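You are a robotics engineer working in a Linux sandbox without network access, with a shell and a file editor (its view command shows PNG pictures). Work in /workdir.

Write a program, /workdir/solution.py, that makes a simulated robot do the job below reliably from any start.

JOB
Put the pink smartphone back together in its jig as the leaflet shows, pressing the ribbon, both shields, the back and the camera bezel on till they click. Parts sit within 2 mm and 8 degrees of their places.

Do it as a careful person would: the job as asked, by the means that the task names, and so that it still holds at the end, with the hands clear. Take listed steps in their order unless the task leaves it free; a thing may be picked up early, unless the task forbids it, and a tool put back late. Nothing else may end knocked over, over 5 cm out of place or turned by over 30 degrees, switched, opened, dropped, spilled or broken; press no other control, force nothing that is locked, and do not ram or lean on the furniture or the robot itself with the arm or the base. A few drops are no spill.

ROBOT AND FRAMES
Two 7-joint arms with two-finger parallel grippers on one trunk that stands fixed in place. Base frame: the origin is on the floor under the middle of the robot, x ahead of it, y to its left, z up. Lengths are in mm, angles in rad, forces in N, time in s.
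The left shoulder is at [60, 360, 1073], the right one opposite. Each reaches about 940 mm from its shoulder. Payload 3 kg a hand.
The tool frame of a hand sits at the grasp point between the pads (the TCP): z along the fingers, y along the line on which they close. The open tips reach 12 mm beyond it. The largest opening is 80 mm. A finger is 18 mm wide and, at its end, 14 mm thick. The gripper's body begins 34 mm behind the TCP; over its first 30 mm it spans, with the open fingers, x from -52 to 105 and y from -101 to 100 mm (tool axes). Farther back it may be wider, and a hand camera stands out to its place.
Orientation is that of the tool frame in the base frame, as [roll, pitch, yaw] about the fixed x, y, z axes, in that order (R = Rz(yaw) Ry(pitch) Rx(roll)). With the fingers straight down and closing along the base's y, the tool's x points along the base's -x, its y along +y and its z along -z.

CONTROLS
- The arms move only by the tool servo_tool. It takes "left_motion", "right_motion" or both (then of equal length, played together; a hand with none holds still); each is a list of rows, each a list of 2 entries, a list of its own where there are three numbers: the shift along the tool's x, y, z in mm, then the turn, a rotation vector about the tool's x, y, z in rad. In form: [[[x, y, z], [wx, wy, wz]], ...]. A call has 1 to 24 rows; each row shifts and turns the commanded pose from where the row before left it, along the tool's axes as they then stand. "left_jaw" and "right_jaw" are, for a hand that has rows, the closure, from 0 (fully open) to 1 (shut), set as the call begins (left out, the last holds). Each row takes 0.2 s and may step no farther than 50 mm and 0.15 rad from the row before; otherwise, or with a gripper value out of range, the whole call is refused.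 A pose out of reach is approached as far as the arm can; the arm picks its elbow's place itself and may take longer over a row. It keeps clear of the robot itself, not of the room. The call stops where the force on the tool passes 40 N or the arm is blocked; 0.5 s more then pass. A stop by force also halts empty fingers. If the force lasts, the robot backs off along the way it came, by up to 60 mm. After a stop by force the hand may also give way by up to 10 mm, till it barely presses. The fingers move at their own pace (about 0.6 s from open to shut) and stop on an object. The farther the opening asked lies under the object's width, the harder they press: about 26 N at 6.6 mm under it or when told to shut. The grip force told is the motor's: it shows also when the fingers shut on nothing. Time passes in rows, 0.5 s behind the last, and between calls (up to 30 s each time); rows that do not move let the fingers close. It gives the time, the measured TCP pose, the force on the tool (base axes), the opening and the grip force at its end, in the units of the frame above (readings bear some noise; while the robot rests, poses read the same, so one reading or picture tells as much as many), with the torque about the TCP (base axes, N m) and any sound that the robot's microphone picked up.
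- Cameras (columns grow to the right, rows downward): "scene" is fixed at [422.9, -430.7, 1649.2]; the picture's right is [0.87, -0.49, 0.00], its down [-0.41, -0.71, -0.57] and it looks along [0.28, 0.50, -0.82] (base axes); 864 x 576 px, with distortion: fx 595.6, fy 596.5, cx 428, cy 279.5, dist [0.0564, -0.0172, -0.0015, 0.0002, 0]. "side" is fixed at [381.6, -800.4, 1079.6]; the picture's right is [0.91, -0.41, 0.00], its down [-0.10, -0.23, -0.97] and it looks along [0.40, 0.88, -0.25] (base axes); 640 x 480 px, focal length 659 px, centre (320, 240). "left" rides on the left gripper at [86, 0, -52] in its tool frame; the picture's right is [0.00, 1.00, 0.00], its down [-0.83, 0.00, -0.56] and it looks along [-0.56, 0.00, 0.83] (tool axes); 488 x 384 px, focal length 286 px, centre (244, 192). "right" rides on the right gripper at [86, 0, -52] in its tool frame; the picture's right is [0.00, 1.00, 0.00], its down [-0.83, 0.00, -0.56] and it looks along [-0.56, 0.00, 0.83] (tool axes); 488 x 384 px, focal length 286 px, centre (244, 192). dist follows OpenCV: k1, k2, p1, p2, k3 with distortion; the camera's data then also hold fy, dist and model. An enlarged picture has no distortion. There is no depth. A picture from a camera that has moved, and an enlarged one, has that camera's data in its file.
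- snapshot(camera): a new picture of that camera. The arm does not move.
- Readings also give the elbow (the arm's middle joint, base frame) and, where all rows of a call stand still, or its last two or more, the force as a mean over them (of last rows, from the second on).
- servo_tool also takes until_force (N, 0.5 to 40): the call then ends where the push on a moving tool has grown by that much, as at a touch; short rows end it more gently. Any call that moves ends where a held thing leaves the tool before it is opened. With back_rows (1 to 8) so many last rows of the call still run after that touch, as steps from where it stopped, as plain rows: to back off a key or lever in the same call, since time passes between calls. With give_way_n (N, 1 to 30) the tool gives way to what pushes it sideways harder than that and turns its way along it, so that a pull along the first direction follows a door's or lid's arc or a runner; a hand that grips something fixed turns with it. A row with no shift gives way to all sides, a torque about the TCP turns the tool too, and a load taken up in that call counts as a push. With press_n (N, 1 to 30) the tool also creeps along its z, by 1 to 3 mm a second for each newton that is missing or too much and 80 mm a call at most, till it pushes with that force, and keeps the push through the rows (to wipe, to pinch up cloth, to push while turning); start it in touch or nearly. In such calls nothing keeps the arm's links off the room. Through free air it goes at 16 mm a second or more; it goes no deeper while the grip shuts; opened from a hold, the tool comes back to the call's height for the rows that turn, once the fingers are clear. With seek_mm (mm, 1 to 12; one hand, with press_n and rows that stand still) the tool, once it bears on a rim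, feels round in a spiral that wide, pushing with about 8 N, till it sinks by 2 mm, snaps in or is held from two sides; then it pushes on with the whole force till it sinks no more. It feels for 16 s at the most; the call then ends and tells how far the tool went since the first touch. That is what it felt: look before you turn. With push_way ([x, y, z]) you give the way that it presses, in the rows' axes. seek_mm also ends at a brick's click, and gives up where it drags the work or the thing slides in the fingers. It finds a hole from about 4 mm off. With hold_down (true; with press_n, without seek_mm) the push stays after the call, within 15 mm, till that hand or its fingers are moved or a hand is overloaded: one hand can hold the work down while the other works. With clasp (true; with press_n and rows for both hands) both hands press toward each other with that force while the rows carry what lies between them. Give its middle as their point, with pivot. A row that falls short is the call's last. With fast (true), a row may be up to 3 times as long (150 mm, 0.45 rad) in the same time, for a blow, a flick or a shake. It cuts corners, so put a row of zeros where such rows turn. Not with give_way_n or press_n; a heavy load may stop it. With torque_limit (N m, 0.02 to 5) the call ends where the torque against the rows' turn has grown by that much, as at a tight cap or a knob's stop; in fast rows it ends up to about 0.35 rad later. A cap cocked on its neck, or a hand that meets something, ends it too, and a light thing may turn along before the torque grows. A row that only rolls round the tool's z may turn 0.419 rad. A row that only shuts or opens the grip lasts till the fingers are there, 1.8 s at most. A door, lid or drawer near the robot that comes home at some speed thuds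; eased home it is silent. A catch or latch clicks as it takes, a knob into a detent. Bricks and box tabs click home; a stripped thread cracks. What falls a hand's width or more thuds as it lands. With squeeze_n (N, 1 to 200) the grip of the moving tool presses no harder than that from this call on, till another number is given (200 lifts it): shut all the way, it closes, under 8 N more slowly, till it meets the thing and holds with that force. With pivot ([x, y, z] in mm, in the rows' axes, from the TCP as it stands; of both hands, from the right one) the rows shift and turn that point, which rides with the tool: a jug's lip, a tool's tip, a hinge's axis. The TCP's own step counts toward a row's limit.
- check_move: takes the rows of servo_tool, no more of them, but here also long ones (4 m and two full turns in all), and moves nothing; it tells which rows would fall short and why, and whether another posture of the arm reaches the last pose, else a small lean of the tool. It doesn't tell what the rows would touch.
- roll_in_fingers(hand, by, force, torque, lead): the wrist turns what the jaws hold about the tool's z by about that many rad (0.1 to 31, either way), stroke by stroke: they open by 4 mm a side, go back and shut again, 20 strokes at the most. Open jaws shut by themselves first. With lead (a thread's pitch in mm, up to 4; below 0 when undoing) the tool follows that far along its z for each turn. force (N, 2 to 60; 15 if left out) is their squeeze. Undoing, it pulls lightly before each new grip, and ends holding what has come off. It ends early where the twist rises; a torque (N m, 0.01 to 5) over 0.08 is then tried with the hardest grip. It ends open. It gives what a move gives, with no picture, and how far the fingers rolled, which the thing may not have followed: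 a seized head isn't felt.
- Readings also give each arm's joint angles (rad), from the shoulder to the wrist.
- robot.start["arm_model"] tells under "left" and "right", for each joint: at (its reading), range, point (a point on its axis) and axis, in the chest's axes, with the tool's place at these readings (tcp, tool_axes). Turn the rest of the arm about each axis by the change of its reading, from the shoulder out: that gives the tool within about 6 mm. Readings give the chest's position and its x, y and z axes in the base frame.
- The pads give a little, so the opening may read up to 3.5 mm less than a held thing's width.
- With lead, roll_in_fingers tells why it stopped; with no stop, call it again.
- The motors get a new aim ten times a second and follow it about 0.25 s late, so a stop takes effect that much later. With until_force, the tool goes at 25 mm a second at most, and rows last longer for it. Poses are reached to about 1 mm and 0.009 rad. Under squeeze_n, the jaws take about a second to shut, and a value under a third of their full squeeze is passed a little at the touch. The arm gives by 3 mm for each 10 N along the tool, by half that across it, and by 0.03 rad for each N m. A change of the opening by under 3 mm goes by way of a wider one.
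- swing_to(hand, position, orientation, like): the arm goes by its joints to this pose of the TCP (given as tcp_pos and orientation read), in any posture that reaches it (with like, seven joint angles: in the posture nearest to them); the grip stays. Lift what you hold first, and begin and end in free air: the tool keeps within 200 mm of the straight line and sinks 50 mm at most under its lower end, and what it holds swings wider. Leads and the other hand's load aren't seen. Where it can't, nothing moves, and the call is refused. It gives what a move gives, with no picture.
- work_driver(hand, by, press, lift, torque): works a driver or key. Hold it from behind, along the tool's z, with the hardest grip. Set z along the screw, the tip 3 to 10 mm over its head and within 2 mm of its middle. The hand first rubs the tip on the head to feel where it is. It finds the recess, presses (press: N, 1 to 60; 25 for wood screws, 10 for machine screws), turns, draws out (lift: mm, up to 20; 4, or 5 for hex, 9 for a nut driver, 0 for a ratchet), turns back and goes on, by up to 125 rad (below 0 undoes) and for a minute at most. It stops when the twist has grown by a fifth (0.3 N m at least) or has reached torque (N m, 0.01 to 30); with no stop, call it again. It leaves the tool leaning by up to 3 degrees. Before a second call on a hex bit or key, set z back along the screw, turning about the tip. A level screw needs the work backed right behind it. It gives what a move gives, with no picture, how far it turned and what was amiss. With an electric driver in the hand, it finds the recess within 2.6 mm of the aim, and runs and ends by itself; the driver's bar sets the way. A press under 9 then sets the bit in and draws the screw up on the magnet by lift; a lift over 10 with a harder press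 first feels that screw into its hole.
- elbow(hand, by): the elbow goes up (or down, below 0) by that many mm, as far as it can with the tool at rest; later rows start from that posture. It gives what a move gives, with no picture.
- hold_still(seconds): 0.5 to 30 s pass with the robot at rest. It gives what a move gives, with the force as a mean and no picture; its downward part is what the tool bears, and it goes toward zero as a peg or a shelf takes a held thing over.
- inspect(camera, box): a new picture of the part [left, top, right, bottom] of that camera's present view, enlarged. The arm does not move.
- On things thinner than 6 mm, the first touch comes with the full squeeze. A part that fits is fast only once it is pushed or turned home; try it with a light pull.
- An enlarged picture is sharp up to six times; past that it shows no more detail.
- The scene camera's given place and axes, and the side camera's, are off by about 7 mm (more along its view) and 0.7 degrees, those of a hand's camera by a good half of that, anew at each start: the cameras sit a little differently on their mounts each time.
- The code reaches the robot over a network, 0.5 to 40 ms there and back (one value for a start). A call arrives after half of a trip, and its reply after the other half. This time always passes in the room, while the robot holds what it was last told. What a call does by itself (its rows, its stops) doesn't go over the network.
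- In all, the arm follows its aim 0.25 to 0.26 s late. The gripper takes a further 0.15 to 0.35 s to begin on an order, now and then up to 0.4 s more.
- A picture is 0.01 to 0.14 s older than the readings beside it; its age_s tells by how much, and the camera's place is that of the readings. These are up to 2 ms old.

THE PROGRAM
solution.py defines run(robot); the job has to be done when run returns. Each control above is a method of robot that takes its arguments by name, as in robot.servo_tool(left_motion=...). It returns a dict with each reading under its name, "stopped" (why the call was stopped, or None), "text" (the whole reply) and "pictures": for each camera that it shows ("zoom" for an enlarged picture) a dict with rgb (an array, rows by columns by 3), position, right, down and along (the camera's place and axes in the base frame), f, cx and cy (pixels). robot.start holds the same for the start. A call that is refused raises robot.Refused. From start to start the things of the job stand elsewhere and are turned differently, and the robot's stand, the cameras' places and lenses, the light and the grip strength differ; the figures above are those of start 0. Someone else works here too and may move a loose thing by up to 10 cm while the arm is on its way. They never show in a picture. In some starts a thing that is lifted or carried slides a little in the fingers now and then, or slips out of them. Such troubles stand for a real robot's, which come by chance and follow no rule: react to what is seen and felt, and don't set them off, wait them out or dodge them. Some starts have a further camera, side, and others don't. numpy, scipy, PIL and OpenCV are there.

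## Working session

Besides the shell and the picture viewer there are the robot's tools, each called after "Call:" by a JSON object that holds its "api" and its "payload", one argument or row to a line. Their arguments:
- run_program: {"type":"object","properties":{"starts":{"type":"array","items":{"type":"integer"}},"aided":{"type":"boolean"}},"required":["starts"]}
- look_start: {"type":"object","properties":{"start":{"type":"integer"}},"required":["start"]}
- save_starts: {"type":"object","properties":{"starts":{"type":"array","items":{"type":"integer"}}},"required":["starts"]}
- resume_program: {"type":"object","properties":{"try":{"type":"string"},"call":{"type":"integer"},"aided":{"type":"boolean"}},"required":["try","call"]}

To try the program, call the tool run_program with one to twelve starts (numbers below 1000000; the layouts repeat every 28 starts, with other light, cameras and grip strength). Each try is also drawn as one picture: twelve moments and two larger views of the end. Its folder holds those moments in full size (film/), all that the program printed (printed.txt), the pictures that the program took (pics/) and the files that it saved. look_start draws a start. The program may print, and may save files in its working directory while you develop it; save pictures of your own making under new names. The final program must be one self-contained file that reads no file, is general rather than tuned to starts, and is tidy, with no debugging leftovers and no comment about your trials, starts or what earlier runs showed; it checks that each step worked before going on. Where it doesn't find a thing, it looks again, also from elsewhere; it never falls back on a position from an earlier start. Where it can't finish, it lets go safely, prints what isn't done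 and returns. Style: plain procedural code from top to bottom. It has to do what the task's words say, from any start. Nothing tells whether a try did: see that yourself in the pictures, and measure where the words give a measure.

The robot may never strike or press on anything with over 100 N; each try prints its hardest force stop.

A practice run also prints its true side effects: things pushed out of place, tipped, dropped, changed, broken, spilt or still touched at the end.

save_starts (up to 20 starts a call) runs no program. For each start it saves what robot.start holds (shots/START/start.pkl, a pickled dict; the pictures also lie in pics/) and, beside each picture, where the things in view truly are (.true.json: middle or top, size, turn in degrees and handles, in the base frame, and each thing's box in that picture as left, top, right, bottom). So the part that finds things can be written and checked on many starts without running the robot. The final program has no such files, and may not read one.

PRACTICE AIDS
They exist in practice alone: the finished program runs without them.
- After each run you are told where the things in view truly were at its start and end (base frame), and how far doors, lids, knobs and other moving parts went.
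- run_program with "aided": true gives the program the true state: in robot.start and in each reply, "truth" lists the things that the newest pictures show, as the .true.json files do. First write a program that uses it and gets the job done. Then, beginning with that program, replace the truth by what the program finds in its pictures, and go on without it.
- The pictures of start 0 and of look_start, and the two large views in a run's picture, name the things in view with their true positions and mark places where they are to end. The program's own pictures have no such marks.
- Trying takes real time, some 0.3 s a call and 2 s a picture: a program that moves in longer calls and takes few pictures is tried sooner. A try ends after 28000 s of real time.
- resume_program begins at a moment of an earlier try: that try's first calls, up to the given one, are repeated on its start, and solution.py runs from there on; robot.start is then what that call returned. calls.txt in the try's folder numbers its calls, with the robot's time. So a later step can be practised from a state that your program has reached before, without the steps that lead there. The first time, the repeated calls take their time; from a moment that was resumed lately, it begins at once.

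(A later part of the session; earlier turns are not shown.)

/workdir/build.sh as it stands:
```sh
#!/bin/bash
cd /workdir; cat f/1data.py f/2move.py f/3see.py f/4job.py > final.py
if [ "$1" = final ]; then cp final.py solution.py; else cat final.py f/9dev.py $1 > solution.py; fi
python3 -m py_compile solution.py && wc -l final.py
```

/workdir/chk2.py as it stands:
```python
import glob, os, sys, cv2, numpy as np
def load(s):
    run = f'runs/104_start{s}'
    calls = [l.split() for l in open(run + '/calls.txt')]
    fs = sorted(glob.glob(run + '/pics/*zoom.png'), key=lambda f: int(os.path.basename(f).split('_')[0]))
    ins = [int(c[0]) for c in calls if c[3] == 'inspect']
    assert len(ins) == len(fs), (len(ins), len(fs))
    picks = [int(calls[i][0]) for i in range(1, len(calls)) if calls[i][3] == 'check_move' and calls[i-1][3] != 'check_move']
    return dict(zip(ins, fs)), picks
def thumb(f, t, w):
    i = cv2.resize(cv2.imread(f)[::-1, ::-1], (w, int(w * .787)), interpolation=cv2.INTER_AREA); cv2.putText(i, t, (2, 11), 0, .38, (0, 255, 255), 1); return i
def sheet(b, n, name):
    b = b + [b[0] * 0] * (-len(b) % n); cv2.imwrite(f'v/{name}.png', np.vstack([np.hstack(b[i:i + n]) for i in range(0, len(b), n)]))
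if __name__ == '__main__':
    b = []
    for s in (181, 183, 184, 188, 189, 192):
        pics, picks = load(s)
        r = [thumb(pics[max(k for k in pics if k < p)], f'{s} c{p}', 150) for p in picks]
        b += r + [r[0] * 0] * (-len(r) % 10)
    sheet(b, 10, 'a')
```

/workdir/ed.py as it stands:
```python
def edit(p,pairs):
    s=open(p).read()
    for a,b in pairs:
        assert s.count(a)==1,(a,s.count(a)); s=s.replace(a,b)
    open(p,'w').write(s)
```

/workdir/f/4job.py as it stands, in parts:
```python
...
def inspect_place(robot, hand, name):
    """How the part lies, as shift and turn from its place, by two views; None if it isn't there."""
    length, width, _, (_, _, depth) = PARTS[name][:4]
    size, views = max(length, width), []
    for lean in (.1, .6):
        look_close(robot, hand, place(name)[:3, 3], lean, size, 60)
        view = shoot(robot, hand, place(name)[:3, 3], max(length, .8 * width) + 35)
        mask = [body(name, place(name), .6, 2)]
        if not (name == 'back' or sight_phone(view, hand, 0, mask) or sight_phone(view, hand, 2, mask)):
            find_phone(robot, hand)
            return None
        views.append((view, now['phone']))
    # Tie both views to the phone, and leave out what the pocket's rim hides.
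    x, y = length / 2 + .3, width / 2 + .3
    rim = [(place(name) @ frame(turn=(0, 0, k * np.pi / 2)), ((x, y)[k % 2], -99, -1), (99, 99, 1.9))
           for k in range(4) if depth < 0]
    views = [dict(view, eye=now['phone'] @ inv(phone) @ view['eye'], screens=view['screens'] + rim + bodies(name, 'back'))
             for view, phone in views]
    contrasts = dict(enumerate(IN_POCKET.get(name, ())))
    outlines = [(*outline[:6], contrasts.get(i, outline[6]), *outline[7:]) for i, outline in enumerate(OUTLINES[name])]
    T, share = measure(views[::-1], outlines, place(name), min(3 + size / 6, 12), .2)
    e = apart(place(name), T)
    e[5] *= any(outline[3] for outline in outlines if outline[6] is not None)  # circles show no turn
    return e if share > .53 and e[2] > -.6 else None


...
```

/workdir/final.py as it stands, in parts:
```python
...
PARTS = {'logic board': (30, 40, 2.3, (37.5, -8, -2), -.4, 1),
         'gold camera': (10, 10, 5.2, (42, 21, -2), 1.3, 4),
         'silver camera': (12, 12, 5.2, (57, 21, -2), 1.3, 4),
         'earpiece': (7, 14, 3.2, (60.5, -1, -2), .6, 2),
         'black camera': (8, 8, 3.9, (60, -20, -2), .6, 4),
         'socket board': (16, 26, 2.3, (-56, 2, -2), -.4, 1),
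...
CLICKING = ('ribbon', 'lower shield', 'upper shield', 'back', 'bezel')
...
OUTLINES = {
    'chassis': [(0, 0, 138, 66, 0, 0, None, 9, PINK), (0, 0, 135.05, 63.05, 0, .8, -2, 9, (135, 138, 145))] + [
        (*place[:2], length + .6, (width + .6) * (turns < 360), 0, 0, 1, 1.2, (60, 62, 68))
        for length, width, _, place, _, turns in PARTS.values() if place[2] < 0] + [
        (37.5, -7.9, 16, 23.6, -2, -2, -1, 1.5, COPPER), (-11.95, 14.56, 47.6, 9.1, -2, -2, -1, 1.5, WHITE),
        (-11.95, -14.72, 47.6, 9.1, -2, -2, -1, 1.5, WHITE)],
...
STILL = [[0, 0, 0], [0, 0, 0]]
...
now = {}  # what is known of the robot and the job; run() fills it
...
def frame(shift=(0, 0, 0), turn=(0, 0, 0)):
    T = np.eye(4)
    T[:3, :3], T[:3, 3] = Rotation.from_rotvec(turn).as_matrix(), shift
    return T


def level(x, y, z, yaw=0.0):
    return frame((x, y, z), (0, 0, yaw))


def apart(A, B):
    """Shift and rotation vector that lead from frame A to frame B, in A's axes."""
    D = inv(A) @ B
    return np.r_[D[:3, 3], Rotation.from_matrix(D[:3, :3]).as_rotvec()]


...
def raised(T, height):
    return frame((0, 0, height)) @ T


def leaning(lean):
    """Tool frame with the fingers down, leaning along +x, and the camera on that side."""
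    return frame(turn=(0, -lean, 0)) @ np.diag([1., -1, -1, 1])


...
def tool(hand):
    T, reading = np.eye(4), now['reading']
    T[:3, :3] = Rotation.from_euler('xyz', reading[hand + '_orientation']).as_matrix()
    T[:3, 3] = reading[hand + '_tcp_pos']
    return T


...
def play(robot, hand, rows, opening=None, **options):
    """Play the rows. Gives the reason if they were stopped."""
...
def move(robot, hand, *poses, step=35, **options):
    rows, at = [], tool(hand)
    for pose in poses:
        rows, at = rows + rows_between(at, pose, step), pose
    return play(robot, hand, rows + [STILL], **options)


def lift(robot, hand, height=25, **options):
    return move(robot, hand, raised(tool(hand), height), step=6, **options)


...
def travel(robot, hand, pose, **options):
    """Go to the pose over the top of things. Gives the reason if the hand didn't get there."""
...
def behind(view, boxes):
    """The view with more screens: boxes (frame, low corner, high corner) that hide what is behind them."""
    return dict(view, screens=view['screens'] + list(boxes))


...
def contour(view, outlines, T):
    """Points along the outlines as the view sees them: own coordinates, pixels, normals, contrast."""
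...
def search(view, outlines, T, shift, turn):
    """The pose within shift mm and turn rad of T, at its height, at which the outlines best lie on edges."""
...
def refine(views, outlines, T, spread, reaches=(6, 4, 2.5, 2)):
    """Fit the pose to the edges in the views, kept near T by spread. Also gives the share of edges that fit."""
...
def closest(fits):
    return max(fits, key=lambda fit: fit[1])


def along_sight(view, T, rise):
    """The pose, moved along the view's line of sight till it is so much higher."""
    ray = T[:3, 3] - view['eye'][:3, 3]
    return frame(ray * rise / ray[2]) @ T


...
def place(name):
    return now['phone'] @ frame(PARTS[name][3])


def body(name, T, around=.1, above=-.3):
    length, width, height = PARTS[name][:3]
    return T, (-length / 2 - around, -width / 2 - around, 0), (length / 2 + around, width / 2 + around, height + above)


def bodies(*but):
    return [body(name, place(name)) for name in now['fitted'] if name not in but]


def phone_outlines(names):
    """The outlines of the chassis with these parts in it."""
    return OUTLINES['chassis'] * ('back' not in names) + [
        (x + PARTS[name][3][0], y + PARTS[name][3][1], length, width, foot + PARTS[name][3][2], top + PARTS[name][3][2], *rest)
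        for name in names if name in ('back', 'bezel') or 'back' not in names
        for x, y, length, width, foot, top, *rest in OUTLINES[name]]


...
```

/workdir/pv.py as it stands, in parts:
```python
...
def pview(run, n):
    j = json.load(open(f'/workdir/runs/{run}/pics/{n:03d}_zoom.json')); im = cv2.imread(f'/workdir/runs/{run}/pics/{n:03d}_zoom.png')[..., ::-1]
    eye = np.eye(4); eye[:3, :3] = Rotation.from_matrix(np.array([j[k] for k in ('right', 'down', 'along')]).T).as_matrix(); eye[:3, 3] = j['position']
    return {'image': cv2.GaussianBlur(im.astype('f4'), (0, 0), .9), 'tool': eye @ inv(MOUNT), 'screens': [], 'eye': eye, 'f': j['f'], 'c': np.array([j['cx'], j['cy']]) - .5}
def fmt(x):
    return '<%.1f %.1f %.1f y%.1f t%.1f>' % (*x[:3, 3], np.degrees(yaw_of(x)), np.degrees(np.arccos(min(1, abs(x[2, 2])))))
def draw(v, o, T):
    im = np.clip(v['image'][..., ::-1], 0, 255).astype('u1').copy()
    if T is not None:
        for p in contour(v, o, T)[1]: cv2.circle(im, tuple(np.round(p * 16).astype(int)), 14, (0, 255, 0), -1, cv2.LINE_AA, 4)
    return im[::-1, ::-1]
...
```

View /workdir/v/a.png

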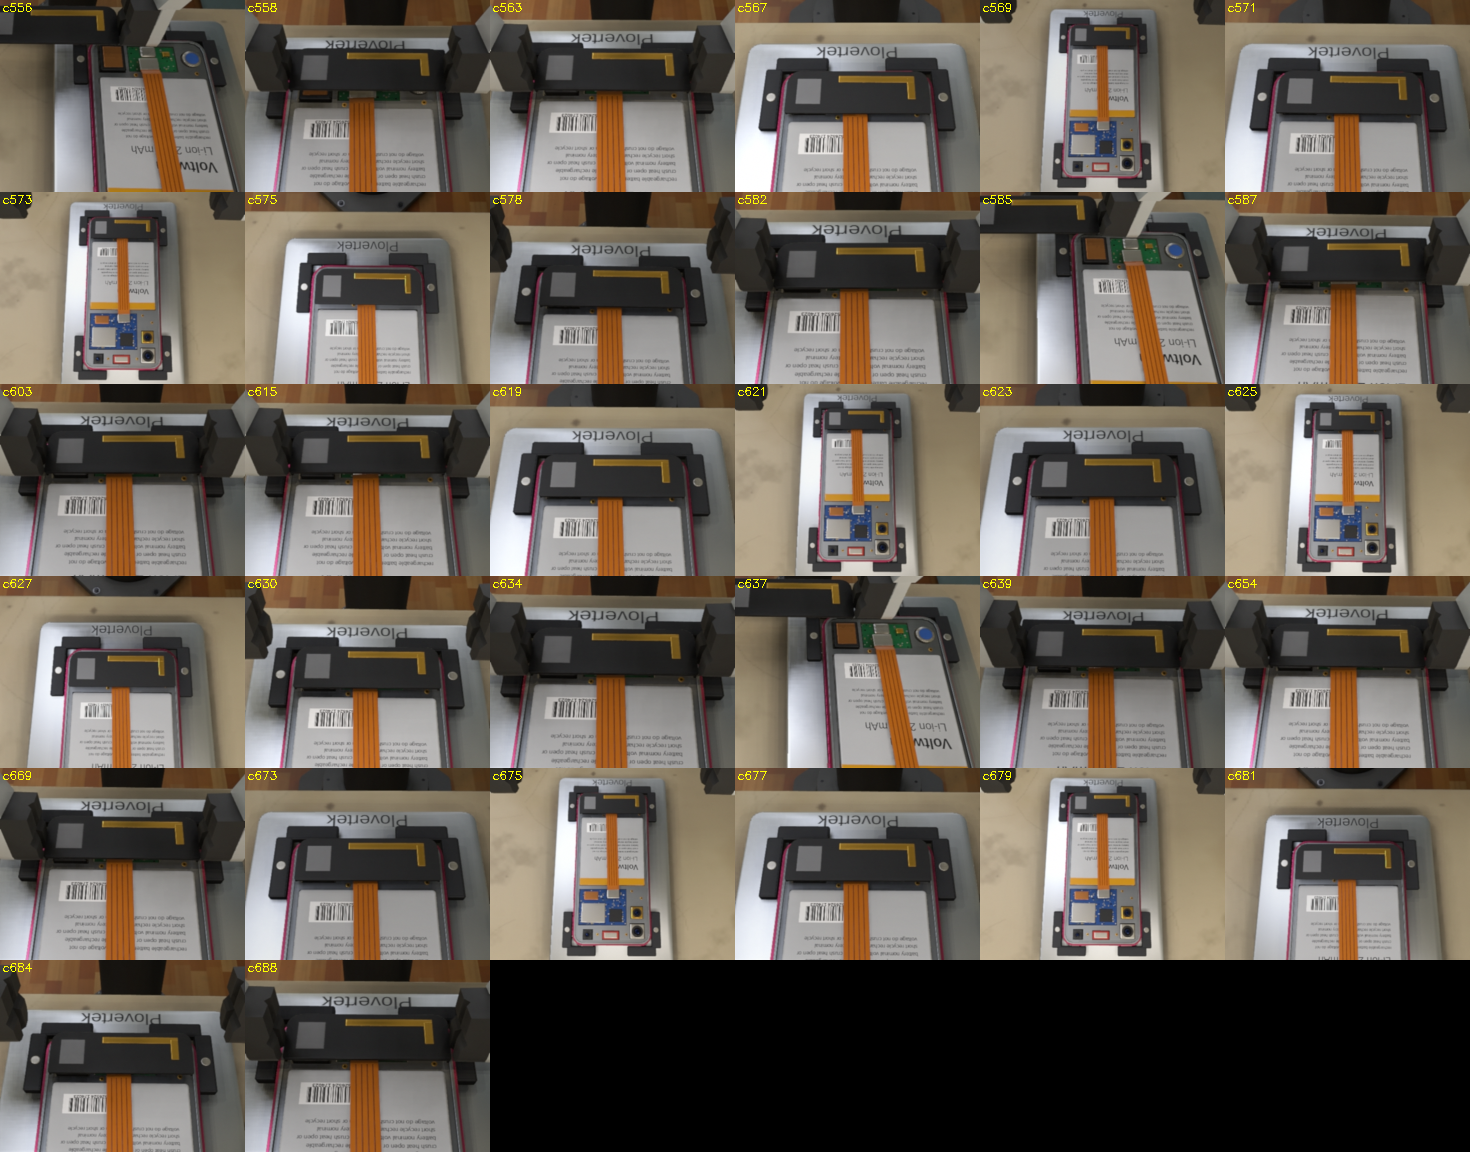

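```bash
cd /workdir && cat > f/xr.py <<'EOF'
def run(robot):
    now.update(reading=robot.start, snaps=0, pops=0, hand='right', phone=level(642.3, 129.1, 759, .005))
    def tell(w):
        r = now['reading']; print(w, r['time_s'], r.get('heard'), fmt(tool('right')), r['right_wrist_force'], now['snaps'], now['pops'])
    hand = 'right'
    play(robot, hand, [STILL] * 10, press_n=4); tell('press')
    lift(robot, hand)
    for name in ('upper shield', 'lower shield', 'back'):
        pose = now['phone'] @ frame((*PARTS[name][3][:2], 5 + 12)) @ leaning(0); snaps = now['snaps']
        travel(robot, hand, raised(pose, 15), opening=0)
        move(robot, hand, raised(pose, 3.5), step=3)
        move(robot, hand, raised(pose, -1), step=.4, until_force=2.5); tell(name + ' touch')
        for force in (4, 7, 10, 14):
            if now['snaps'] == snaps:
                play(robot, hand, [STILL] * 10, press_n=force); tell('  %d' % force)
        lift(robot, hand); tell('  lift')
EOF
./build.sh f/xr.py; cat pv.py; grep -n "def shoot" -A32 f/3see.py; grep -n "def refine" -A50 f/3see.py
```

```text
1106 final.py
import json, cv2, numpy as np
exec(open('/workdir/final.py').read())
np.set_printoptions(precision=2, suppress=True, linewidth=200)
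def pview(run, n):
    j = json.load(open(f'/workdir/runs/{run}/pics/{n:03d}_zoom.json')); im = cv2.imread(f'/workdir/runs/{run}/pics/{n:03d}_zoom.png')[..., ::-1]
    eye = np.eye(4); eye[:3, :3] = Rotation.from_matrix(np.array([j[k] for k in ('right', 'down', 'along')]).T).as_matrix(); eye[:3, 3] = j['position']
    return {'image': cv2.GaussianBlur(im.astype('f4'), (0, 0), .9), 'tool': eye @ inv(MOUNT), 'screens': [], 'eye': eye, 'f': j['f'], 'c': np.array([j['cx'], j['cy']]) - .5}
def fmt(x):
    return '<%.1f %.1f %.1f y%.1f t%.1f>' % (*x[:3, 3], np.degrees(yaw_of(x)), np.degrees(np.arccos(min(1, abs(x[2, 2])))))
def draw(v, o, T):
    im = np.clip(v['image'][..., ::-1], 0, 255).astype('u1').copy()
    if T is not None:
        for p in contour(v, o, T)[1]: cv2.circle(im, tuple(np.round(p * 16).astype(int)), 14, (0, 255, 0), -1, cv2.LINE_AA, 4)
    return im[::-1, ::-1]
now.update(deck={'left': 759, 'right': 759}, fitted=[], phone=level(0, 0, 759))
15:def shoot(robot, hand, point, span):
16-    """A view: an enlarged picture of the hand's camera, about span mm high round the point."""
17-    d = carry(inv(tool(hand) @ now['camera'][hand]), point)
18-    half = np.clip(143 * span / d[2], 32, 192) * np.array([488 / 384, 1])
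19-    middle = np.clip([244, 192] + 286 * d[:2] / d[2], half, [488, 384] - half)
20-    box = [int(round(v)) for v in (*(middle - half), *(middle + half))]
21-    picture = robot.inspect(camera=hand, box=box)['pictures']['zoom']
22-    # The camera's given place is a second reading of the hand. Average the two, less their steady
23-    # difference, of which one part is fixed in the room and one lies along the camera's view.
24-    axes = Rotation.from_matrix(np.array([picture[k] for k in ('right', 'down', 'along')]).T)
25-    pose, second = tool(hand), frame(picture['position'], axes.as_rotvec()) @ inv(MOUNT)
26-    gap = np.r_[second[:3, 3] - pose[:3, 3], Rotation.from_matrix(second[:3, :3] @ pose[:3, :3].T).as_rotvec()]
27-    now['gaps'][hand].append(np.c_[np.eye(6), np.r_[picture['along'], 0, 0, 0], gap])
28-    terms, gaps = np.hsplit(np.vstack(now['gaps'][hand][-30:]), [7])
29-    d = (gaps - terms @ np.linalg.lstsq(terms, gaps, rcond=None)[0])[-6:, 0] / 2
30-    pose[:3, :3], pose[:3, 3] = Rotation.from_rotvec(d[3:]).as_matrix() @ pose[:3, :3], pose[:3, 3] + d[:3]
31-    pad = now['reading'][hand + '_grip_width'] / 2 - .6
32-    fingers = [(pose @ frame(turn=(0, 0, side)), low, high) for side in (0, np.pi) for low, high in
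33-               (((-9.6, pad, -9), (9.6, pad + 16, 12.3)), ((-13, pad, -60), (13, pad + 26, -8)))]
34-    return {'image': cv2.GaussianBlur(picture['rgb'].astype('f4'), (0, 0), .9), 'tool': pose, 'screens': fingers,
35-            'eye': pose @ now['camera'][hand], 'f': picture['f'], 'c': np.array([picture['cx'], picture['cy']]) - .5}
36-
37-
38-def project(view, points):
39-    d = (points - view['eye'][:3, 3]) @ view['eye'][:3, :3]
40-    return view['c'] + view['f'] * d[..., :2] / np.maximum(d[..., 2:], 1)
41-
42-
43-def on_plane(view, pixels, z):
44-    pixels = np.asarray(pixels, float)
45-    rays = np.concatenate([(pixels - view['c']) / view['f'], np.ones_like(pixels[..., :1])], -1) @ view['eye'][:3, :3].T
46-    return view['eye'][:3, 3] + rays * (z - view['eye'][2, 3]) / np.minimum(rays[..., 2:], -.3)
47-
205:def refine(views, outlines, T, spread, reaches=(6, 4, 2.5, 2)):
206-    """Fit the pose to the edges in the views, kept near T by spread. Also gives the share of edges that fit."""
207-    spread, d, share = np.array(spread, float), np.zeros(6), 0.0
208-    for reach in reaches:
209-        found = []
210-        for view in views:
211-            points, pixels, normals, contrast = contour(view, outlines, T @ frame(d[:3], d[3:]))
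212-            if len(points) >= 12:
213-                slopes = [((project(view, carry(T @ frame(e[:3], e[3:]), points)) - pixels) * normals).sum(1) * 1e4
214-                          for e in d + np.eye(6) / 1e4]
215-                found.append(np.array([*edges(view, pixels, normals, contrast, reach), *slopes]))
216-        if not found:
217-            return T, 0.0
218-        found = np.hstack(found)
219-        offset, strength, J, change = found[0], found[1], found[2:].T, np.zeros(6)
220-        for _ in range(6):
221-            w = np.clip((strength - 1.5) / 6, 0, 1) / (1 + ((offset - J @ change) / (reach / 4)) ** 2) / 1.5 ** 2
222-            change = np.linalg.solve(J.T @ (J * w[:, None]) + np.diag(spread ** -2), J.T @ (w * offset) - d / spread ** 2)
223-        d, share = d + change, np.mean((abs(offset - J @ change) < 1.2) & (strength > 3))
224-    return T @ frame(d[:3], d[3:]), share
225-
226-
227-def closest(fits):
228-    return max(fits, key=lambda fit: fit[1])
229-
230-
231-def along_sight(view, T, rise):
232-    """The pose, moved along the view's line of sight till it is so much higher."""
233-    ray = T[:3, 3] - view['eye'][:3, 3]
234-    return frame(ray * rise / ray[2]) @ T
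235-
236-
237-def crossing(views, poses):
238-    """The first pose, moved to where the views' lines of sight to their poses meet."""
239-    rays = [T[:3, 3] - view['eye'][:3, 3] for view, T in zip(views, poses)]
240-    across = [np.eye(3) - np.outer(ray, ray) / (ray @ ray) for ray in rays]
241-    shift = np.linalg.solve(sum(across) + 1e-3 * np.eye(3), sum(A @ (T - poses[0])[:3, 3] for A, T in zip(across, poses)))
242-    return frame(shift) @ poses[0]
243-
244-
245-def measure(views, outlines, guess, shift, turn):
246-    """A thing's whole pose from two views, and the share of its edges that fit."""
247-    poses = [search(view, outlines, guess, shift, turn) for view in views]
248-    higher = [along_sight(views[i], poses[i], rise) for i, rise in ((0, 1), (0, 2), (1, 2))]
249-    return closest(refine(views, outlines, T, LOOSE, (8, 6, 4, 2.5, 2)) for T in (guess, poses[0], crossing(views, poses), *higher))
250-
251-
```

Call:
{"api": "resume_program", "payload": {
  "try": "104_start182",
  "call": 434
}}

```text
start 182: the program ran to its end; ended at 715 s after 26 calls; force stops 0; side effects: pr jig was pushed out of place; picture: runs/106_start182/film.png
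truly, at the start (base frame, mm): blue logic board middle [885.0, 457.0, 754.0], turned -88.0 degrees; green socket board middle [887.0, 393.0, 754.0], turned -88.0 degrees; loudspeaker module middle [889.0, 339.0, 755.0], turned -88.0 degrees; large silver camera middle [823.0, 461.0, 756.0], turned -88.0 degrees; gold wide camera middle [825.0, 403.0, 756.0], turned -88.0 degrees; small black camera middle [826.0, 345.0, 755.0], turned -88.0 degrees; red earpiece middle [767.0, 460.0, 755.0], turned -88.0 degrees; coin motor middle [769.0, 402.0, 755.0], turned -88.0 degrees; silver flat battery middle [745.0, -8.0, 755.0], turned -80.0 degrees; orange ribbon strip middle [744.0, -85.0, 753.0], turned -80.0 degrees; steel upper shield middle [652.0, -24.0, 755.0], turned -80.0 degrees; black lower shield middle [621.0, -94.0, 755.0], turned -80.0 degrees; pink back shell middle [724.0, -174.0, 756.0], turned -80.0 degrees; camera bezel middle [770.0, 344.0, 754.0], turned -88.0 degrees; teal sorting board middle [701.0, -95.0, 748.0], turned -80.0 degrees; pink phone chassis middle [765.0, 130.0, 757.0], turned -90.0 degrees
truly, at the end (base frame, mm): large silver camera middle [698.0, 151.0, 760.0], turned -90.0 degrees; gold wide camera middle [683.0, 151.0, 760.0], turned -90.0 degrees; pink back shell middle [641.0, 130.0, 761.0], turned -90.0 degrees; camera bezel middle [770.0, 344.0, 754.0], turned -88.0 degrees; pink phone chassis middle [641.0, 130.0, 757.0], turned -90.0 degrees; aluminium phone jig middle [640.0, 130.0, 749.0], turned -90.0 degrees; teal sorting board middle [701.0, -95.0, 748.0], turned -80.0 degrees; white sorting board middle [825.0, 403.0, 746.0], turned -88.0 degrees; smartphone leaflet middle [1080.0, 210.0, 873.0], turned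 -92.0 degrees
press 660.2 snap, pop <642.5 129.3 775.7 y0.5> [-0.9, -1.2, 4.0] 1 1
upper shield touch 668.5 None <686.0 121.7 776.1 y0.1> [-0.6, -0.6, 0.6] 1 1
  4 671.0 None <686.1 121.8 776.0 y0.1> [-2.1, -1.4, 3.7] 1 1
  7 673.5 None <686.2 121.8 775.9 y0.1> [-4.2, -2.6, 7.0] 1 1
  10 676.0 None <686.3 122.0 775.8 y0.1> [-5.9, -4.6, 8.2] 1 1
  14 678.5 None <686.5 122.1 775.7 y0.1> [-7.8, -7.4, 13.5] 1 1
  lift 680.2 None <686.0 121.1 793.1 y0.1> [0.1, 0.2, -0.8] 1 1
lower shield touch 686.1 None <587.3 128.7 776.1 y0.1> [0.2, -0.4, -0.1] 1 1
  4 688.6 None <587.4 128.7 776.0 y0.1> [-1.7, -2.2, 3.0] 1 1
  7 691.1 None <587.5 128.8 775.9 y0.1> [-2.5, -2.7, 7.5] 1 1
  10 693.6 None <587.5 128.8 775.8 y0.1> [-3.7, -4.2, 10.6] 1 1
  14 696.1 None <587.5 128.8 775.7 y0.1> [-6.1, -5.9, 15.7] 1 1
  lift 697.8 None <587.7 127.9 793.2 y0.1> [0.2, -0.1, 0.5] 1 1
back touch 703.1 None <641.1 128.6 776.0 y-0.0> [0.8, 0.5, 1.5] 1 1
  4 705.6 None <641.2 128.7 775.9 y0.0> [-1.1, -0.5, 4.1] 1 1
  7 708.1 None <641.4 128.9 775.9 y0.0> [-0.1, -0.3, 6.6] 1 1
  10 710.6 None <641.5 128.9 775.8 y0.0> [-1.4, -0.9, 9.6] 1 1
  14 713.1 None <641.6 128.9 775.9 y0.0> [-2.3, -2.4, 13.9] 1 1
  lift 714.9 None <640.6 128.8 793.4 y0.0> [0.1, -0.4, 0.1] 1 1
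```

```bash
cd /workdir && ./build.sh final
```

```text
1106 final.py
```

```bash
cd /workdir && cat > f/xr.py <<'EOF'
def run(robot):
    now.update(reading=robot.start, snaps=0, pops=0, hand='right', phone=level(642.3, 129.1, 759, .005))
    def tell(w):
        r = now['reading']; print(w, r['time_s'], r.get('heard'), fmt(tool('right')), r['right_wrist_force'], now['snaps'], now['pops'])
    hand = 'right'
    for force in (1.5, 2, 2.5, 3, 3.5, 4):
        if now['snaps'] == 0:
            play(robot, hand, [STILL] * 10, press_n=force); tell('  %.1f' % force)
    lift(robot, hand); tell('  lift')
EOF
./build.sh f/xr.py
cat > t192.py <<'EOF'
exec(open('pv.py').read())
from chk2 import load
import os
pics, _ = load(192)
num = lambda c: int(os.path.basename(pics[c]).split('_')[0])
now['fitted'] = list(PARTS)[:10]
name = 'lower shield'
for wide, close in ((569, 567), (573, 571), (621, 619), (625, 623), (675, 673), (709, 707), (709, 734), (709, 736)):
    v = pview('104_start192', num(wide)); o = phone_outlines(['ribbon'])
    best = closest(refine([v], o, search(v, o, level(640, -20, z), 22, .08), (20, 20, 20, .03, .03, .1), (12, 10, 8, 6, 4, 3, 2, 2)) for z in (749, 759, 769))
    T = best[0]; now['phone'] = T
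    c = pview('104_start192', num(close)); c = behind(c, [body(name, place(name), .6, 2), *bodies('back')])
    out = []
    for o in (phone_outlines(['ribbon']), phone_outlines([]), phone_outlines(['ribbon'])[len(OUTLINES['chassis']):]):
        f = closest(refine([c], o, search(c, o, along_sight(c, T, r), 5, .02), (3, 3, 3, .02, .02, .03), (6, 4, 3, 2, 2)) for r in (0, -3, 3))
        out.append('%s %.2f n%d' % (fmt(f[0]), f[1], len(contour(c, o, f[0])[0])))
    print(wide, '%.2f' % best[1], close, *out)
EOF
python3 t192.py; grep -h "snap" runs/101_start1*/log.txt | cut -c1-170 | awk '{print $NF}' | sort | uniq -c | sort -rn | head
```

```text
1106 final.py
569 0.48 567 <645.6 -20.6 755.9 y0.1 t2.1> 0.56 n34 <645.6 -20.6 755.9 y0.1 t2.1> 0.56 n34 <646.4 -19.3 759.2 y0.9 t2.0> 1.00 n18
573 0.46 571 <646.0 -20.4 756.3 y0.0 t2.0> 0.57 n35 <645.7 -20.6 755.7 y0.0 t2.0> 0.56 n34 <646.7 -19.2 758.7 y0.9 t2.0> 1.00 n18
621 0.47 619 <646.1 -20.0 756.3 y-0.0 t1.4> 0.45 n44 <646.0 -20.1 756.1 y0.0 t1.5> 0.44 n43 <648.1 -18.8 760.0 y1.0 t1.5> 0.65 n18
625 0.45 623 <644.1 -20.5 754.9 y0.5 t3.4> 0.40 n25 <644.1 -20.5 754.9 y0.5 t3.4> 0.40 n25 <645.3 -19.0 758.9 y1.0 t3.3> 0.94 n18
675 0.48 673 <645.9 -20.2 756.5 y0.1 t1.6> 0.44 n45 <640.4 -19.3 760.9 y-0.3 t0.8> 0.43 n80 <646.3 -19.0 759.0 y1.1 t1.5> 1.00 n18
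709 0.17 707 <643.7 -29.8 768.3 y-0.0 t0.8> 0.23 n238 <644.1 -31.8 764.5 y-0.5 t0.6> 0.21 n180 <644.8 -28.4 770.0 y0.5 t0.5> 0.56 n61
709 0.17 734 <647.3 -29.3 773.9 y0.1 t0.5> 0.17 n184 <646.0 -28.8 771.5 y-0.1 t0.6> 0.19 n77 <638.7 -29.7 771.8 y-1.3 t0.5> 0.42 n22
709 0.17 736 <645.1 -29.7 769.8 y0.8 t0.5> 0.20 n49 <644.0 -27.2 772.9 y-0.3 t0.5> 0.21 n72 <639.0 -31.1 772.4 y-1.3 t0.5> 0.44 n18
     10 4
      5 0.50)
      4 0.20)
      4 0.10)
      3 0.60)
      3 -0.20)
      2 1.10)
      2 1.00)
      2 0.80)
      2 0.40)
```

Call:
{"api": "resume_program", "payload": {
  "try": "104_start182",
  "call": 434
}}

```text
start 182: the program ran to its end; ended at 667 s after 4 calls; force stops 0; side effects: pr jig was pushed out of place; picture: runs/107_start182/film.png
truly, at the start (base frame, mm): blue logic board middle [885.0, 457.0, 754.0], turned -88.0 degrees; green socket board middle [887.0, 393.0, 754.0], turned -88.0 degrees; loudspeaker module middle [889.0, 339.0, 755.0], turned -88.0 degrees; large silver camera middle [823.0, 461.0, 756.0], turned -88.0 degrees; gold wide camera middle [825.0, 403.0, 756.0], turned -88.0 degrees; small black camera middle [826.0, 345.0, 755.0], turned -88.0 degrees; red earpiece middle [767.0, 460.0, 755.0], turned -88.0 degrees; coin motor middle [769.0, 402.0, 755.0], turned -88.0 degrees; silver flat battery middle [745.0, -8.0, 755.0], turned -80.0 degrees; orange ribbon strip middle [744.0, -85.0, 753.0], turned -80.0 degrees; steel upper shield middle [652.0, -24.0, 755.0], turned -80.0 degrees; black lower shield middle [621.0, -94.0, 755.0], turned -80.0 degrees; pink back shell middle [724.0, -174.0, 756.0], turned -80.0 degrees; camera bezel middle [770.0, 344.0, 754.0], turned -88.0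 degrees; teal sorting board middle [701.0, -95.0, 748.0], turned -80.0 degrees; pink phone chassis middle [765.0, 130.0, 757.0], turned -90.0 degrees
truly, at the end (base frame, mm): large silver camera middle [698.0, 151.0, 760.0], turned -90.0 degrees; gold wide camera middle [683.0, 151.0, 760.0], turned -90.0 degrees; pink back shell middle [641.0, 130.0, 761.0], turned -90.0 degrees; camera bezel middle [770.0, 344.0, 754.0], turned -88.0 degrees; pink phone chassis middle [641.0, 130.0, 757.0], turned -90.0 degrees; aluminium phone jig middle [640.0, 129.0, 749.0], turned -90.0 degrees; teal sorting board middle [701.0, -95.0, 748.0], turned -80.0 degrees; white sorting board middle [825.0, 403.0, 746.0], turned -88.0 degrees; smartphone leaflet middle [1080.0, 210.0, 873.0], turned -92.0 degrees
  1.5 660.2 None <642.5 129.1 777.2 y0.5> [0.4, 0.3, 0.7] 0 0
  2.0 662.8 None <642.4 128.9 777.3 y0.5> [-0.9, 0.4, 1.8] 0 0
  2.5 665.2 snap, pop <642.3 128.8 776.0 y0.5> [-0.3, 0.1, 3.5] 1 1
  lift 667.0 None <641.8 129.1 799.5 y0.5> [0.5, -1.0, 0.1] 1 1
```

```bash
cd /workdir && ./build.sh final; grep -h -B2 -A1 "snap" runs/101_start170/log.txt | cut -c1-170 | head -40
```

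```text
1106 final.py
 606 c409 ... measure n110 (<625.7 80.9 762.4 y-0.7 t0.6> 0.94)
 606 c409 .. inspect_place [0.07 0.19 1.28 | -0.6 0.1 -0.2]
 617 c412 ... ! snap stopped in row 11 (right hand): the force on the tool changed by as much as was asked; the <626.4 81.0 774.8 y-0.6> w 0.80 F (-0.50 -0.70 -0.70) 
 618 c413 .. press None
--
 668 c455 ... measure n119 (<582.2 81.0 760.4 y-0.9> 0.90)
 668 c455 .. inspect_place [0.21 -0.06 1.68 | 0.5 -0.0 -0.3]
 677 c458 ... ! snap stopped in row 11 (right hand): the force on the tool changed by as much as was asked; the <582.0 80.7 774.7 y-0.6> w 0.00 F (-0.20 0.30 0.90) 
 679 c459 .. press None
--
 714 c486 ... measure n127 (<681.8 72.5 760.3 y-0.8> 1.00)
 714 c486 .. inspect_place [0.24 0.07 1.50 | -0.0 0.1 -0.3]
 724 c489 ... ! snap stopped in row 10 (right hand): the force on the tool changed by as much as was asked; the <682.1 73.3 775.0 y-0.5> w 1.10 F (0.70 0.30 0.20) 
 726 c490 .. press None
--
 764 c518 .. inspect_place [0.14 -0.38 0.57 | 0.9 0.2 -0.2]
 774 c521 ... !  stopped in row 11 (right hand): the force on the tool changed by as much as was asked; the <638.8 81.7 777.1 y-0.3> w 0.30 F (-0.20 0.70 -0.40) 
 776 c522 ... ! snap  <639.4 82.3 775.9 y-0.3> w 0.30 F (-2.00 -0.90 4.10) 4
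 778 c523 .. press None
--
 821 c555 ... measure n143 (<688.9 101.4 763.8 y-1.0 t0.6> 0.94)
 821 c555 .. inspect_place [0.29 0.08 1.15 | 0.4 -0.4 -0.2]
 830 c558 ... ! snap stopped in row 11 (left hand): the force on the tool changed by as much as was asked; the  <688.5 102.5 777.8 y-1.0> w 0.10 F (0.10 0.50 0.10) 
 832 c559 .. press None
```

```bash
cd /workdir && grep -h "inspect_place" -A3 runs/101_start1*/log.txt | grep -B2 -A0 "snap" | grep inspect_place | awk '{print $5,$6,$7,$9,$10,$11}' | tr -d '[]' | awk '{printf "%s | ", $0; if (NR%5==0) print ""}'; cat > t182.py <<'EOF'
exec(open('pv.py').read())
run = '104_start182'; ims = []
for name, fitted, ns in (('lower shield', 10, (411, 414)), ('upper shield', 11, (443, 445)), ('upper shield', 11, (462,))):
    now['fitted'] = list(PARTS)[:fitted]; o = phone_outlines([n for n in now['fitted'] if n in CLICKING])
    for n in ns:
        v = pview(run, n); fits = []
        for z in (751, 755, 759, 763, 767):
            now['phone'] = g = along_sight(v, level(642, 129, 759), z - 759)
            c = behind(v, [body(name, place(name), .6, 2), *bodies('back')])
            fits.append(refine([c], o, search(c, o, g, 8, .02), (3, 3, 3, .01, .01, .03), (8, 6, 4, 3, 2, 2)))
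        now['phone'], sh = closest(fits)
        T, s2 = closest(refine([v], OUTLINES[name], search(v, OUTLINES[name], raised(place(name), h), 3, .05), (3, 3, .05, .001, .001, .1)) for h in ((1.5,) if n != 462 else (0,)))
        print(name, n, fmt(now['phone']), '%.2f' % sh, apart(place(name), T), '%.2f' % s2)
        ims.append(draw(v, o, now['phone']))
cv2.imwrite('v/a.png', np.vstack([np.hstack(ims[:3]), np.hstack(ims[3:] + [ims[0] * 0])]))
EOF
python3 t182.py; grep -n "def search" -A28 f/3see.py
```

```text
0.23 0.01 1.38 -1.9 0.1 0.3 | 0.55 0.14 1.64 0.6 0.0 -0.5 | -0.01 0.06 1.50 0.2 0.1 0.3 | -0.03 -0.15 0.37 -0.1 0.0 -0.1 | 0.07 0.20 1.33 -0.3 -0.3 0.1 | 
0.07 0.19 1.28 -0.6 0.1 -0.2 | 0.21 -0.06 1.68 0.5 -0.0 -0.3 | 0.24 0.07 1.50 -0.0 0.1 -0.3 | 0.14 -0.38 0.57 0.9 0.2 -0.2 | 0.29 0.08 1.15 0.4 -0.4 -0.2 | 
-0.07 -0.05 1.04 -0.7 -0.0 -0.1 | 0.21 0.12 1.55 0.4 0.1 -0.2 | 0.17 0.14 1.38 0.5 0.1 0.1 | 0.06 -0.20 0.52 -0.1 0.2 0.1 | 0.16 0.20 1.13 -0.2 0.1 -0.1 | 
0.07 -0.28 1.12 -0.2 0.4 0.1 | 0.28 0.44 2.47 -0.1 0.3 2.8 | 0.01 0.06 1.41 -0.0 0.0 0.1 | 0.14 0.10 0.60 0.3 0.1 -0.5 | 0.02 0.37 1.04 0.2 -0.1 -0.4 | 
0.31 0.11 1.34 -0.7 0.3 0.6 | 0.48 -0.09 1.44 0.2 -0.2 0.2 | -0.09 -0.21 1.64 -0.1 -0.1 0.6 | 0.42 0.06 0.29 0.8 0.4 0.0 | 0.13 -0.12 1.14 0.7 -0.2 0.1 | 
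0.00 0.01 1.25 -1.2 0.1 0.0 | 0.18 -0.30 1.43 0.5 -0.1 -0.6 | -0.25 0.25 1.56 0.2 -0.1 -0.2 | -0.24 0.50 0.44 0.2 0.1 0.1 | 0.12 0.25 1.20 3.0 -0.4 -0.7 | 
0.28 0.14 1.14 -1.5 0.3 0.1 | 0.45 -0.06 1.49 0.4 0.2 -0.1 | 0.21 -0.06 1.44 0.2 -0.1 -0.1 | 0.03 0.14 0.25 0.2 0.2 -0.1 | 0.33 -0.00 1.22 -1.8 -0.1 -0.1 | 
-0.08 -0.11 1.06 -0.3 0.1 0.5 | 0.24 0.01 1.73 -0.1 0.3 -0.1 | -0.31 0.20 1.36 0.4 0.1 -0.1 | 0.07 -0.43 0.59 0.8 0.2 -0.1 | 0.10 0.13 1.08 1.5 -0.1 -0.0 | 
-0.18 -0.01 1.39 -1.9 0.2 -0.1 | 0.53 -0.08 1.64 0.5 -0.3 -0.4 | 0.39 -0.05 1.55 0.2 -0.2 0.1 | -0.04 -0.18 0.59 0.7 -0.1 -0.3 | 0.33 0.29 0.98 0.4 0.0 -0.8 | 
0.13 -0.23 1.21 -2.1 0.0 -0.2 | 0.41 0.07 1.87 0.4 -0.4 -0.4 | 0.33 0.11 1.48 0.2 -0.1 -0.1 | 0.29 -0.17 0.44 0.3 0.3 0.2 | -0.19 0.01 1.16 0.8 -0.3 -0.1 | 
0.26 -0.06 1.12 -0.8 -0.0 0.1 | 0.56 -0.08 1.43 0.4 -0.1 -0.1 | 0.15 0.14 1.42 0.5 -0.1 0.4 | -0.28 0.09 0.45 1.1 -0.1 -0.3 | -0.27 -0.08 1.08 0.0 -0.1 -0.1 | 
lower shield 411 <645.6 126.7 758.5 y-0.4 t0.1> 0.59 [-2.27  0.17  1.5  -0.    0.   -0.01] 0.97
lower shield 414 <642.8 126.2 758.8 y-0.7 t0.2> 0.80 [ 0.29  0.07  1.5  -0.   -0.   -0.01] 0.84
upper shield 443 <643.1 127.6 758.2 y-0.6 t0.2> 0.91 [ 0.2   0.18  1.49 -0.   -0.   -0.  ] 1.00
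upper shield 445 <642.9 127.6 759.2 y-0.7 t0.1> 0.93 [ 0.19  0.15  1.49 -0.   -0.   -0.  ] 1.00
upper shield 462 <643.6 127.7 757.8 y-0.8 t0.2> 0.33 [ 0.45  0.75  0.01  0.    0.   -0.  ] 0.76
177:def search(view, outlines, T, shift, turn):
178-    """The pose within shift mm and turn rad of T, at its height, at which the outlines best lie on edges."""
179-    scale = view['f'] / norm(view['eye'][:3, 3] - T[:3, 3])
180-    gy, gx = np.gradient(cv2.GaussianBlur(view['image'], (0, 0), 1.3)[::2, ::2], axis=(0, 1))
181-    reach, maps = int(shift * scale / 2) + 1, {}
182-    for k in range(16):
183-        c, s = np.cos(k * np.pi / 8), np.sin(k * np.pi / 8)
184-        sideways = norm(gy * c - gx * s, axis=2)
185-        for contrast in {abs(outline[6] or 0) for outline in outlines}:
186-            strength = np.maximum(steps(gx * c + gy * s, np.array(contrast)) - sideways, 0)
187-            maps[contrast, k] = np.pad(strength / (strength + 12), reach + 1).astype('f4')
188-    count = int(np.ceil(turn * min(np.hypot(*outlines[0][2:4]) / 2 * scale, 250) / 3))
189-    best = (0, T)
190-    for angle in np.linspace(-turn, turn, 2 * count + 1):
191-        turned = T @ level(0, 0, 0, angle)
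192-        _, pixels, normals, contrast = contour(view, outlines, turned)
193-        normals = normals * np.where(contrast < 0, -1, 1)[:, None]
194-        ways = np.round(np.arctan2(normals[:, 1], normals[:, 0]) * 8 / np.pi).astype(int) % 16
195-        total = np.zeros((2 * reach + 1, 2 * reach + 1), 'f4')
196-        for (u, v), k, c in zip(np.round(pixels / 2).astype(int) + 1, ways, contrast):
197-            total += maps[abs(c), k][v:v + 2 * reach + 1, u:u + 2 * reach + 1]
198-        _, score, _, where = cv2.minMaxLoc(total / max(len(pixels), 12))
199-        if score > best[0]:
200-            ends = on_plane(view, [pixels.mean(0), pixels.mean(0) + 2 * (np.array(where) - reach)], T[2, 3])
201-            best = (score, frame(ends[1] - ends[0]) @ turned)
202-    return best[1]
203-
204-
205-def refine(views, outlines, T, spread, reaches=(6, 4, 2.5, 2)):
```

View /workdir/v/a.png

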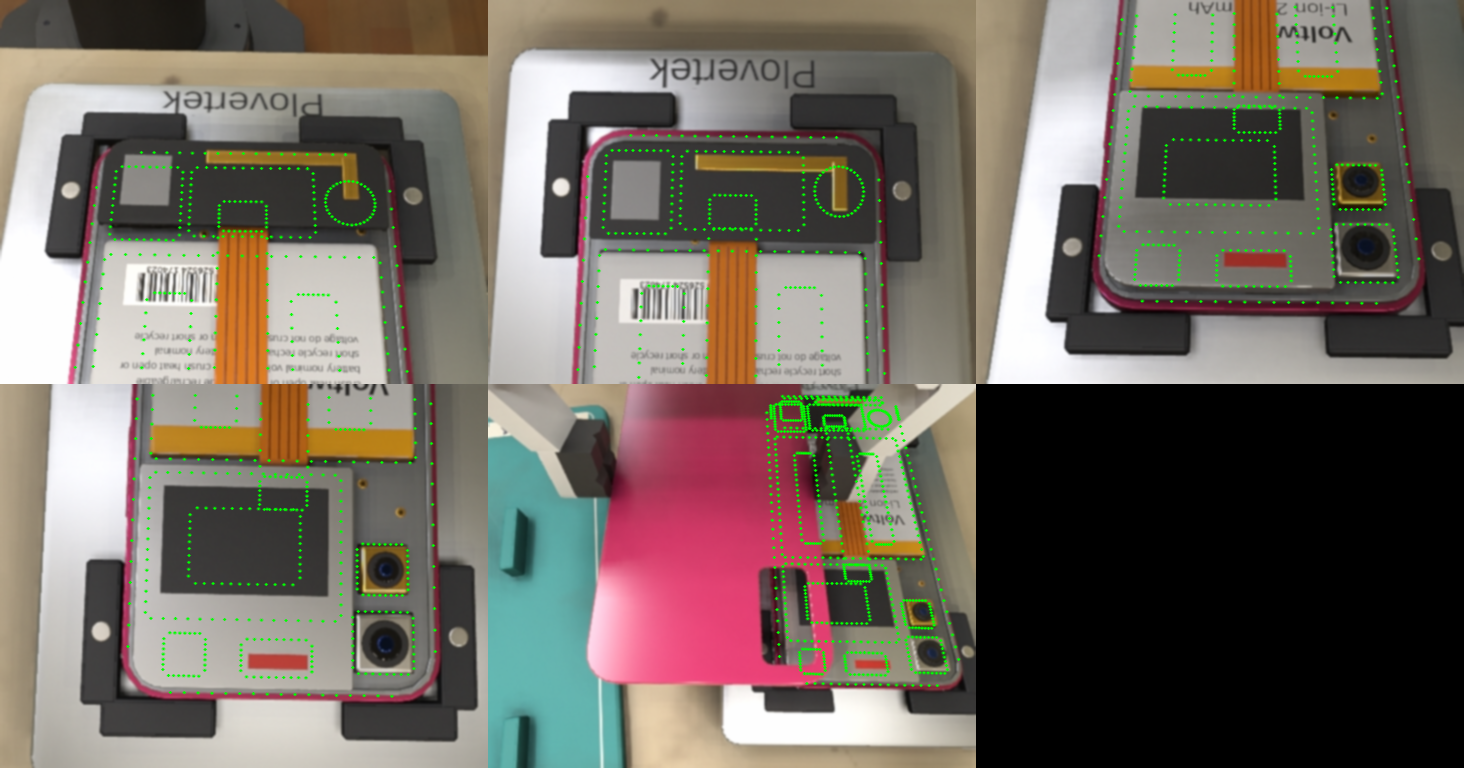

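```bash
cd /workdir && python3 - <<'EOF'
from chk2 import load
for s in range(181, 193):
    pics, picks = load(s)
    calls = [l.split() for l in open(f'runs/104_start{s}/calls.txt')]
    a, b = picks[-4], picks[-3]
    t = [float(c[1]) for c in calls]
    out = ''
    for i in range(a - 1, b):
        n = calls[i][3]; dt = t[i] - t[i - 1]
        out += 'I' if n == 'inspect' else 'C' if n == 'check_move' else 'S' if n == 'swing_to' else '.' if dt < 1.35 else 's' if dt < 3.2 else 'L'
    print(s, a, out)
EOF
grep -h -A8 "let_go\|deliver" runs/101_start170/log.txt | head -0; for r in runs/101_start1*; do awk '/fit lower shield|fit upper shield/{print} ' $r/log.txt | head -0; done; grep -n "lower" runs/101_start170/log.txt | head -5; sed -n '/ 6[2-7][0-9] c/p' runs/101_start170/log.txt | cut -c1-150 | head -40
```

```text
181 557 CsIs.LIssIsI............I...............I.........................I......IsssIsILssssIC
182 347 CsIs.LIssIsIs.I....IsssIsILssssIC
183 515 CsIs.LIssIsI...........IsssIsILsssLIC
184 439 CsIs.LIssIsIs..............I...........s.I.........IsssIsILsssLIC
185 444 CsIs..LIssIsIs............IsssIsILssssIC
186 449 CsIs.sIssIsIs..I...........IsssIsILsssLIC
187 366 CsIs.LIssIsI...............I...............s.........I.IsssIsILssssIC
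188 450 CsIs....LIssIsI...I.....IsssIsILssssIC
189 503 CsIs..LIssIsIs........I.................IsssIsILssssIC
190 436 CsIs..LIssIsI........I.........................I.........................IsssIsILssssIC
191 382 CsIs..LIssIsIs.IsssIsILsssLIC
192 714 CsIsssIssIsI....IsssIsILssssIsIsIsIsIsIsIsIsIC
198: 488 c328  sightings lower shield <704.7 -229.7 752.8 y-15.9> <804.0 -270.3 752.8 y-105.9> <875.2 -208.9 752.8 y164.1> <833.9 -279.0 752.8 y-111.2> <796.4 -379.0 752.8 y-105.9>
251: 618 c413  == lower shield
273: 679 c459 . seat lower shield True
 622 c415 ... recognise n111 (<704.9 -230.7 753.3 y-15.2> 0.96) None
 625 c418 ... measure n112 (<704.9 -230.6 753.3 y-15.3 t0.5> 0.90)
 625 c418 .. examine (<704.5 -230.3 752.8 y-14.8> 60 0.97)
 629 c421 .. settle 2 [0.25 -0.21 0.39 | -0.0 0.3 -0.0] 
 634 c424 . grasp [-0.37 -0.01 0.35 | 0.0 0.4 0.0] w 59.50 8.70 0.97
 637 c426 .. sight_phone n114 [0.24 0.06 -0.01 | 0.0 -0.0 -0.2] 0.79
 640 c428 .. sight_held n115  at [-0.77 -1.64 5.46 | -0.0 0.1 0.1] 0.79
 640 c428 .. sight_phone n115 [-0.09 0.10 0.01 | 0.0 0.0 0.0] 0.97
 649 c437 .. settle 9 [0.21 -0.09 0.55 | 0.0 0.1 0.1] 
 649 c438 .. sight_held n116  at [0.20 -0.18 2.85 | -0.0 0.1 0.1] 0.85
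 649 c438 .. sight_phone n116 [-0.14 -0.04 0.01 | -0.0 0.0 0.0] 1.00
 660 c448 .. settle 10 [-0.15 -0.26 0.14 | -0.1 0.1 0.0] 
 660 c449 .. sight_held n117  at [-0.36 -0.25 2.55 | -0.0 0.1 0.1] 0.79
 660 c449 .. sight_phone n117 [-0.17 -0.09 0.00 | 0.0 0.0 0.0] 0.98
 664 c451 . deliver True
 666 c453 ... sight_phone n118 [0.00 -0.05 -0.02 | -0.0 -0.0 0.0] 1.00
 668 c455 ... sight_phone n119 [0.11 -0.07 -0.01 | -0.0 -0.0 0.1] 0.89
 668 c455 ... measure n119 (<582.2 81.0 760.4 y-0.9> 0.90)
 668 c455 .. inspect_place [0.21 -0.06 1.68 | 0.5 -0.0 -0.3]
 677 c458 ... ! snap stopped in row 11 (right hand): the force on the tool changed by as much as was asked; the <582.0 80.7 774.7 y-0.6> w 0.00 F (-0.
 679 c459 .. press None
 679 c459 . seat lower shield True
 679 c459  fit True
 679 c459  == upper shield
```

```bash
cd /workdir && python3 - <<'EOF'
from ed import edit
edit('f/4job.py', [("""        mask = [body(name, place(name), .6, 2)]
        if not (name == 'back' or sight_phone(view, hand, 0, mask) or sight_phone(view, hand, 2, mask)):
            find_phone(robot, hand)
            return None
""", """        mask, before = [body(name, place(name), .6, 2)], now['phone']
        if not (name == 'back' or sight_phone(view, hand, 0, mask) or sight_phone(view, hand, 2, mask)):
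            # Little of the phone shows round a clicking part, so a wider view may tell that it hasn't moved.
            find_phone(robot, hand)
            if name not in CLICKING or norm(apart(before, now['phone'])[:2]) > 2:
                return None
""")])
EOF
./build.sh final && cat > tfix.py <<'EOF'
import glob, pickle
exec(open('pv.py').read())
for run in sorted(glob.glob('runs/101_start1*'))[:8]:
    fs = sorted(glob.glob(run + '/n*_lowers_inspect.pkl'))[:2]
    if len(fs) < 2: continue
    vs = [pickle.load(open(f, 'rb')) for f in fs]
    for v in vs: v['image'] = cv2.imdecode(v['image'], 1)[..., ::-1].astype('f4')
    out = []
    for fail, off in ((False, 0), (True, .3), (True, 30)):
        now.update(vs[0]['state']); start = now['phone']; it = iter(vs); cur = []
        def shoot(*a): cur[:] = [next(it)]; return cur[0]
        def look_close(*a): pass
        def find_phone(*a): now['phone'] = frame((off, -off / 2, 0)) @ start
        real = globals().get('real') or sight_phone
        def sight_phone(view, *a): return False if fail and view is vs[0] else real(view, *a)
        e = inspect_place(None, 'right', 'lower shield'); out.append(None if e is None else np.round(e[:3], 2).tolist())
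    print(run[-3:], *out)
EOF
python3 tfix.py; diff bak/solution_104.py solution.py
```

```text
1108 final.py
169 [0.55, 0.13, 1.64] [0.61, 0.43, 2.31] None
170 [0.21, -0.06, 1.68] [0.21, 0.04, 2.17] None
171 [0.21, 0.12, 1.54] [0.28, 0.31, 2.19] None
172 [0.27, 0.44, 2.47] [0.23, 0.7, 2.89] None
173 [0.48, -0.09, 1.44] [0.47, 0.05, 1.91] None
174 [0.18, -0.3, 1.43] [0.19, -0.18, 1.92] None
176 [0.46, -0.06, 1.5] [0.48, 0.17, 2.07] None
920c920
<         mask = [body(name, place(name), .6, 2)]
---
>         mask, before = [body(name, place(name), .6, 2)], now['phone']
921a922
>             # Little of the phone shows round a clicking part, so a wider view may tell that it hasn't moved.
923c924,925
<             return None
---
>             if name not in CLICKING or norm(apart(before, now['phone'])[:2]) > 2:
>                 return None
```

```bash
cd /workdir && cp solution.py bak/solution_108.py && cmp solution.py final.py && echo clean
```

```text
clean
```

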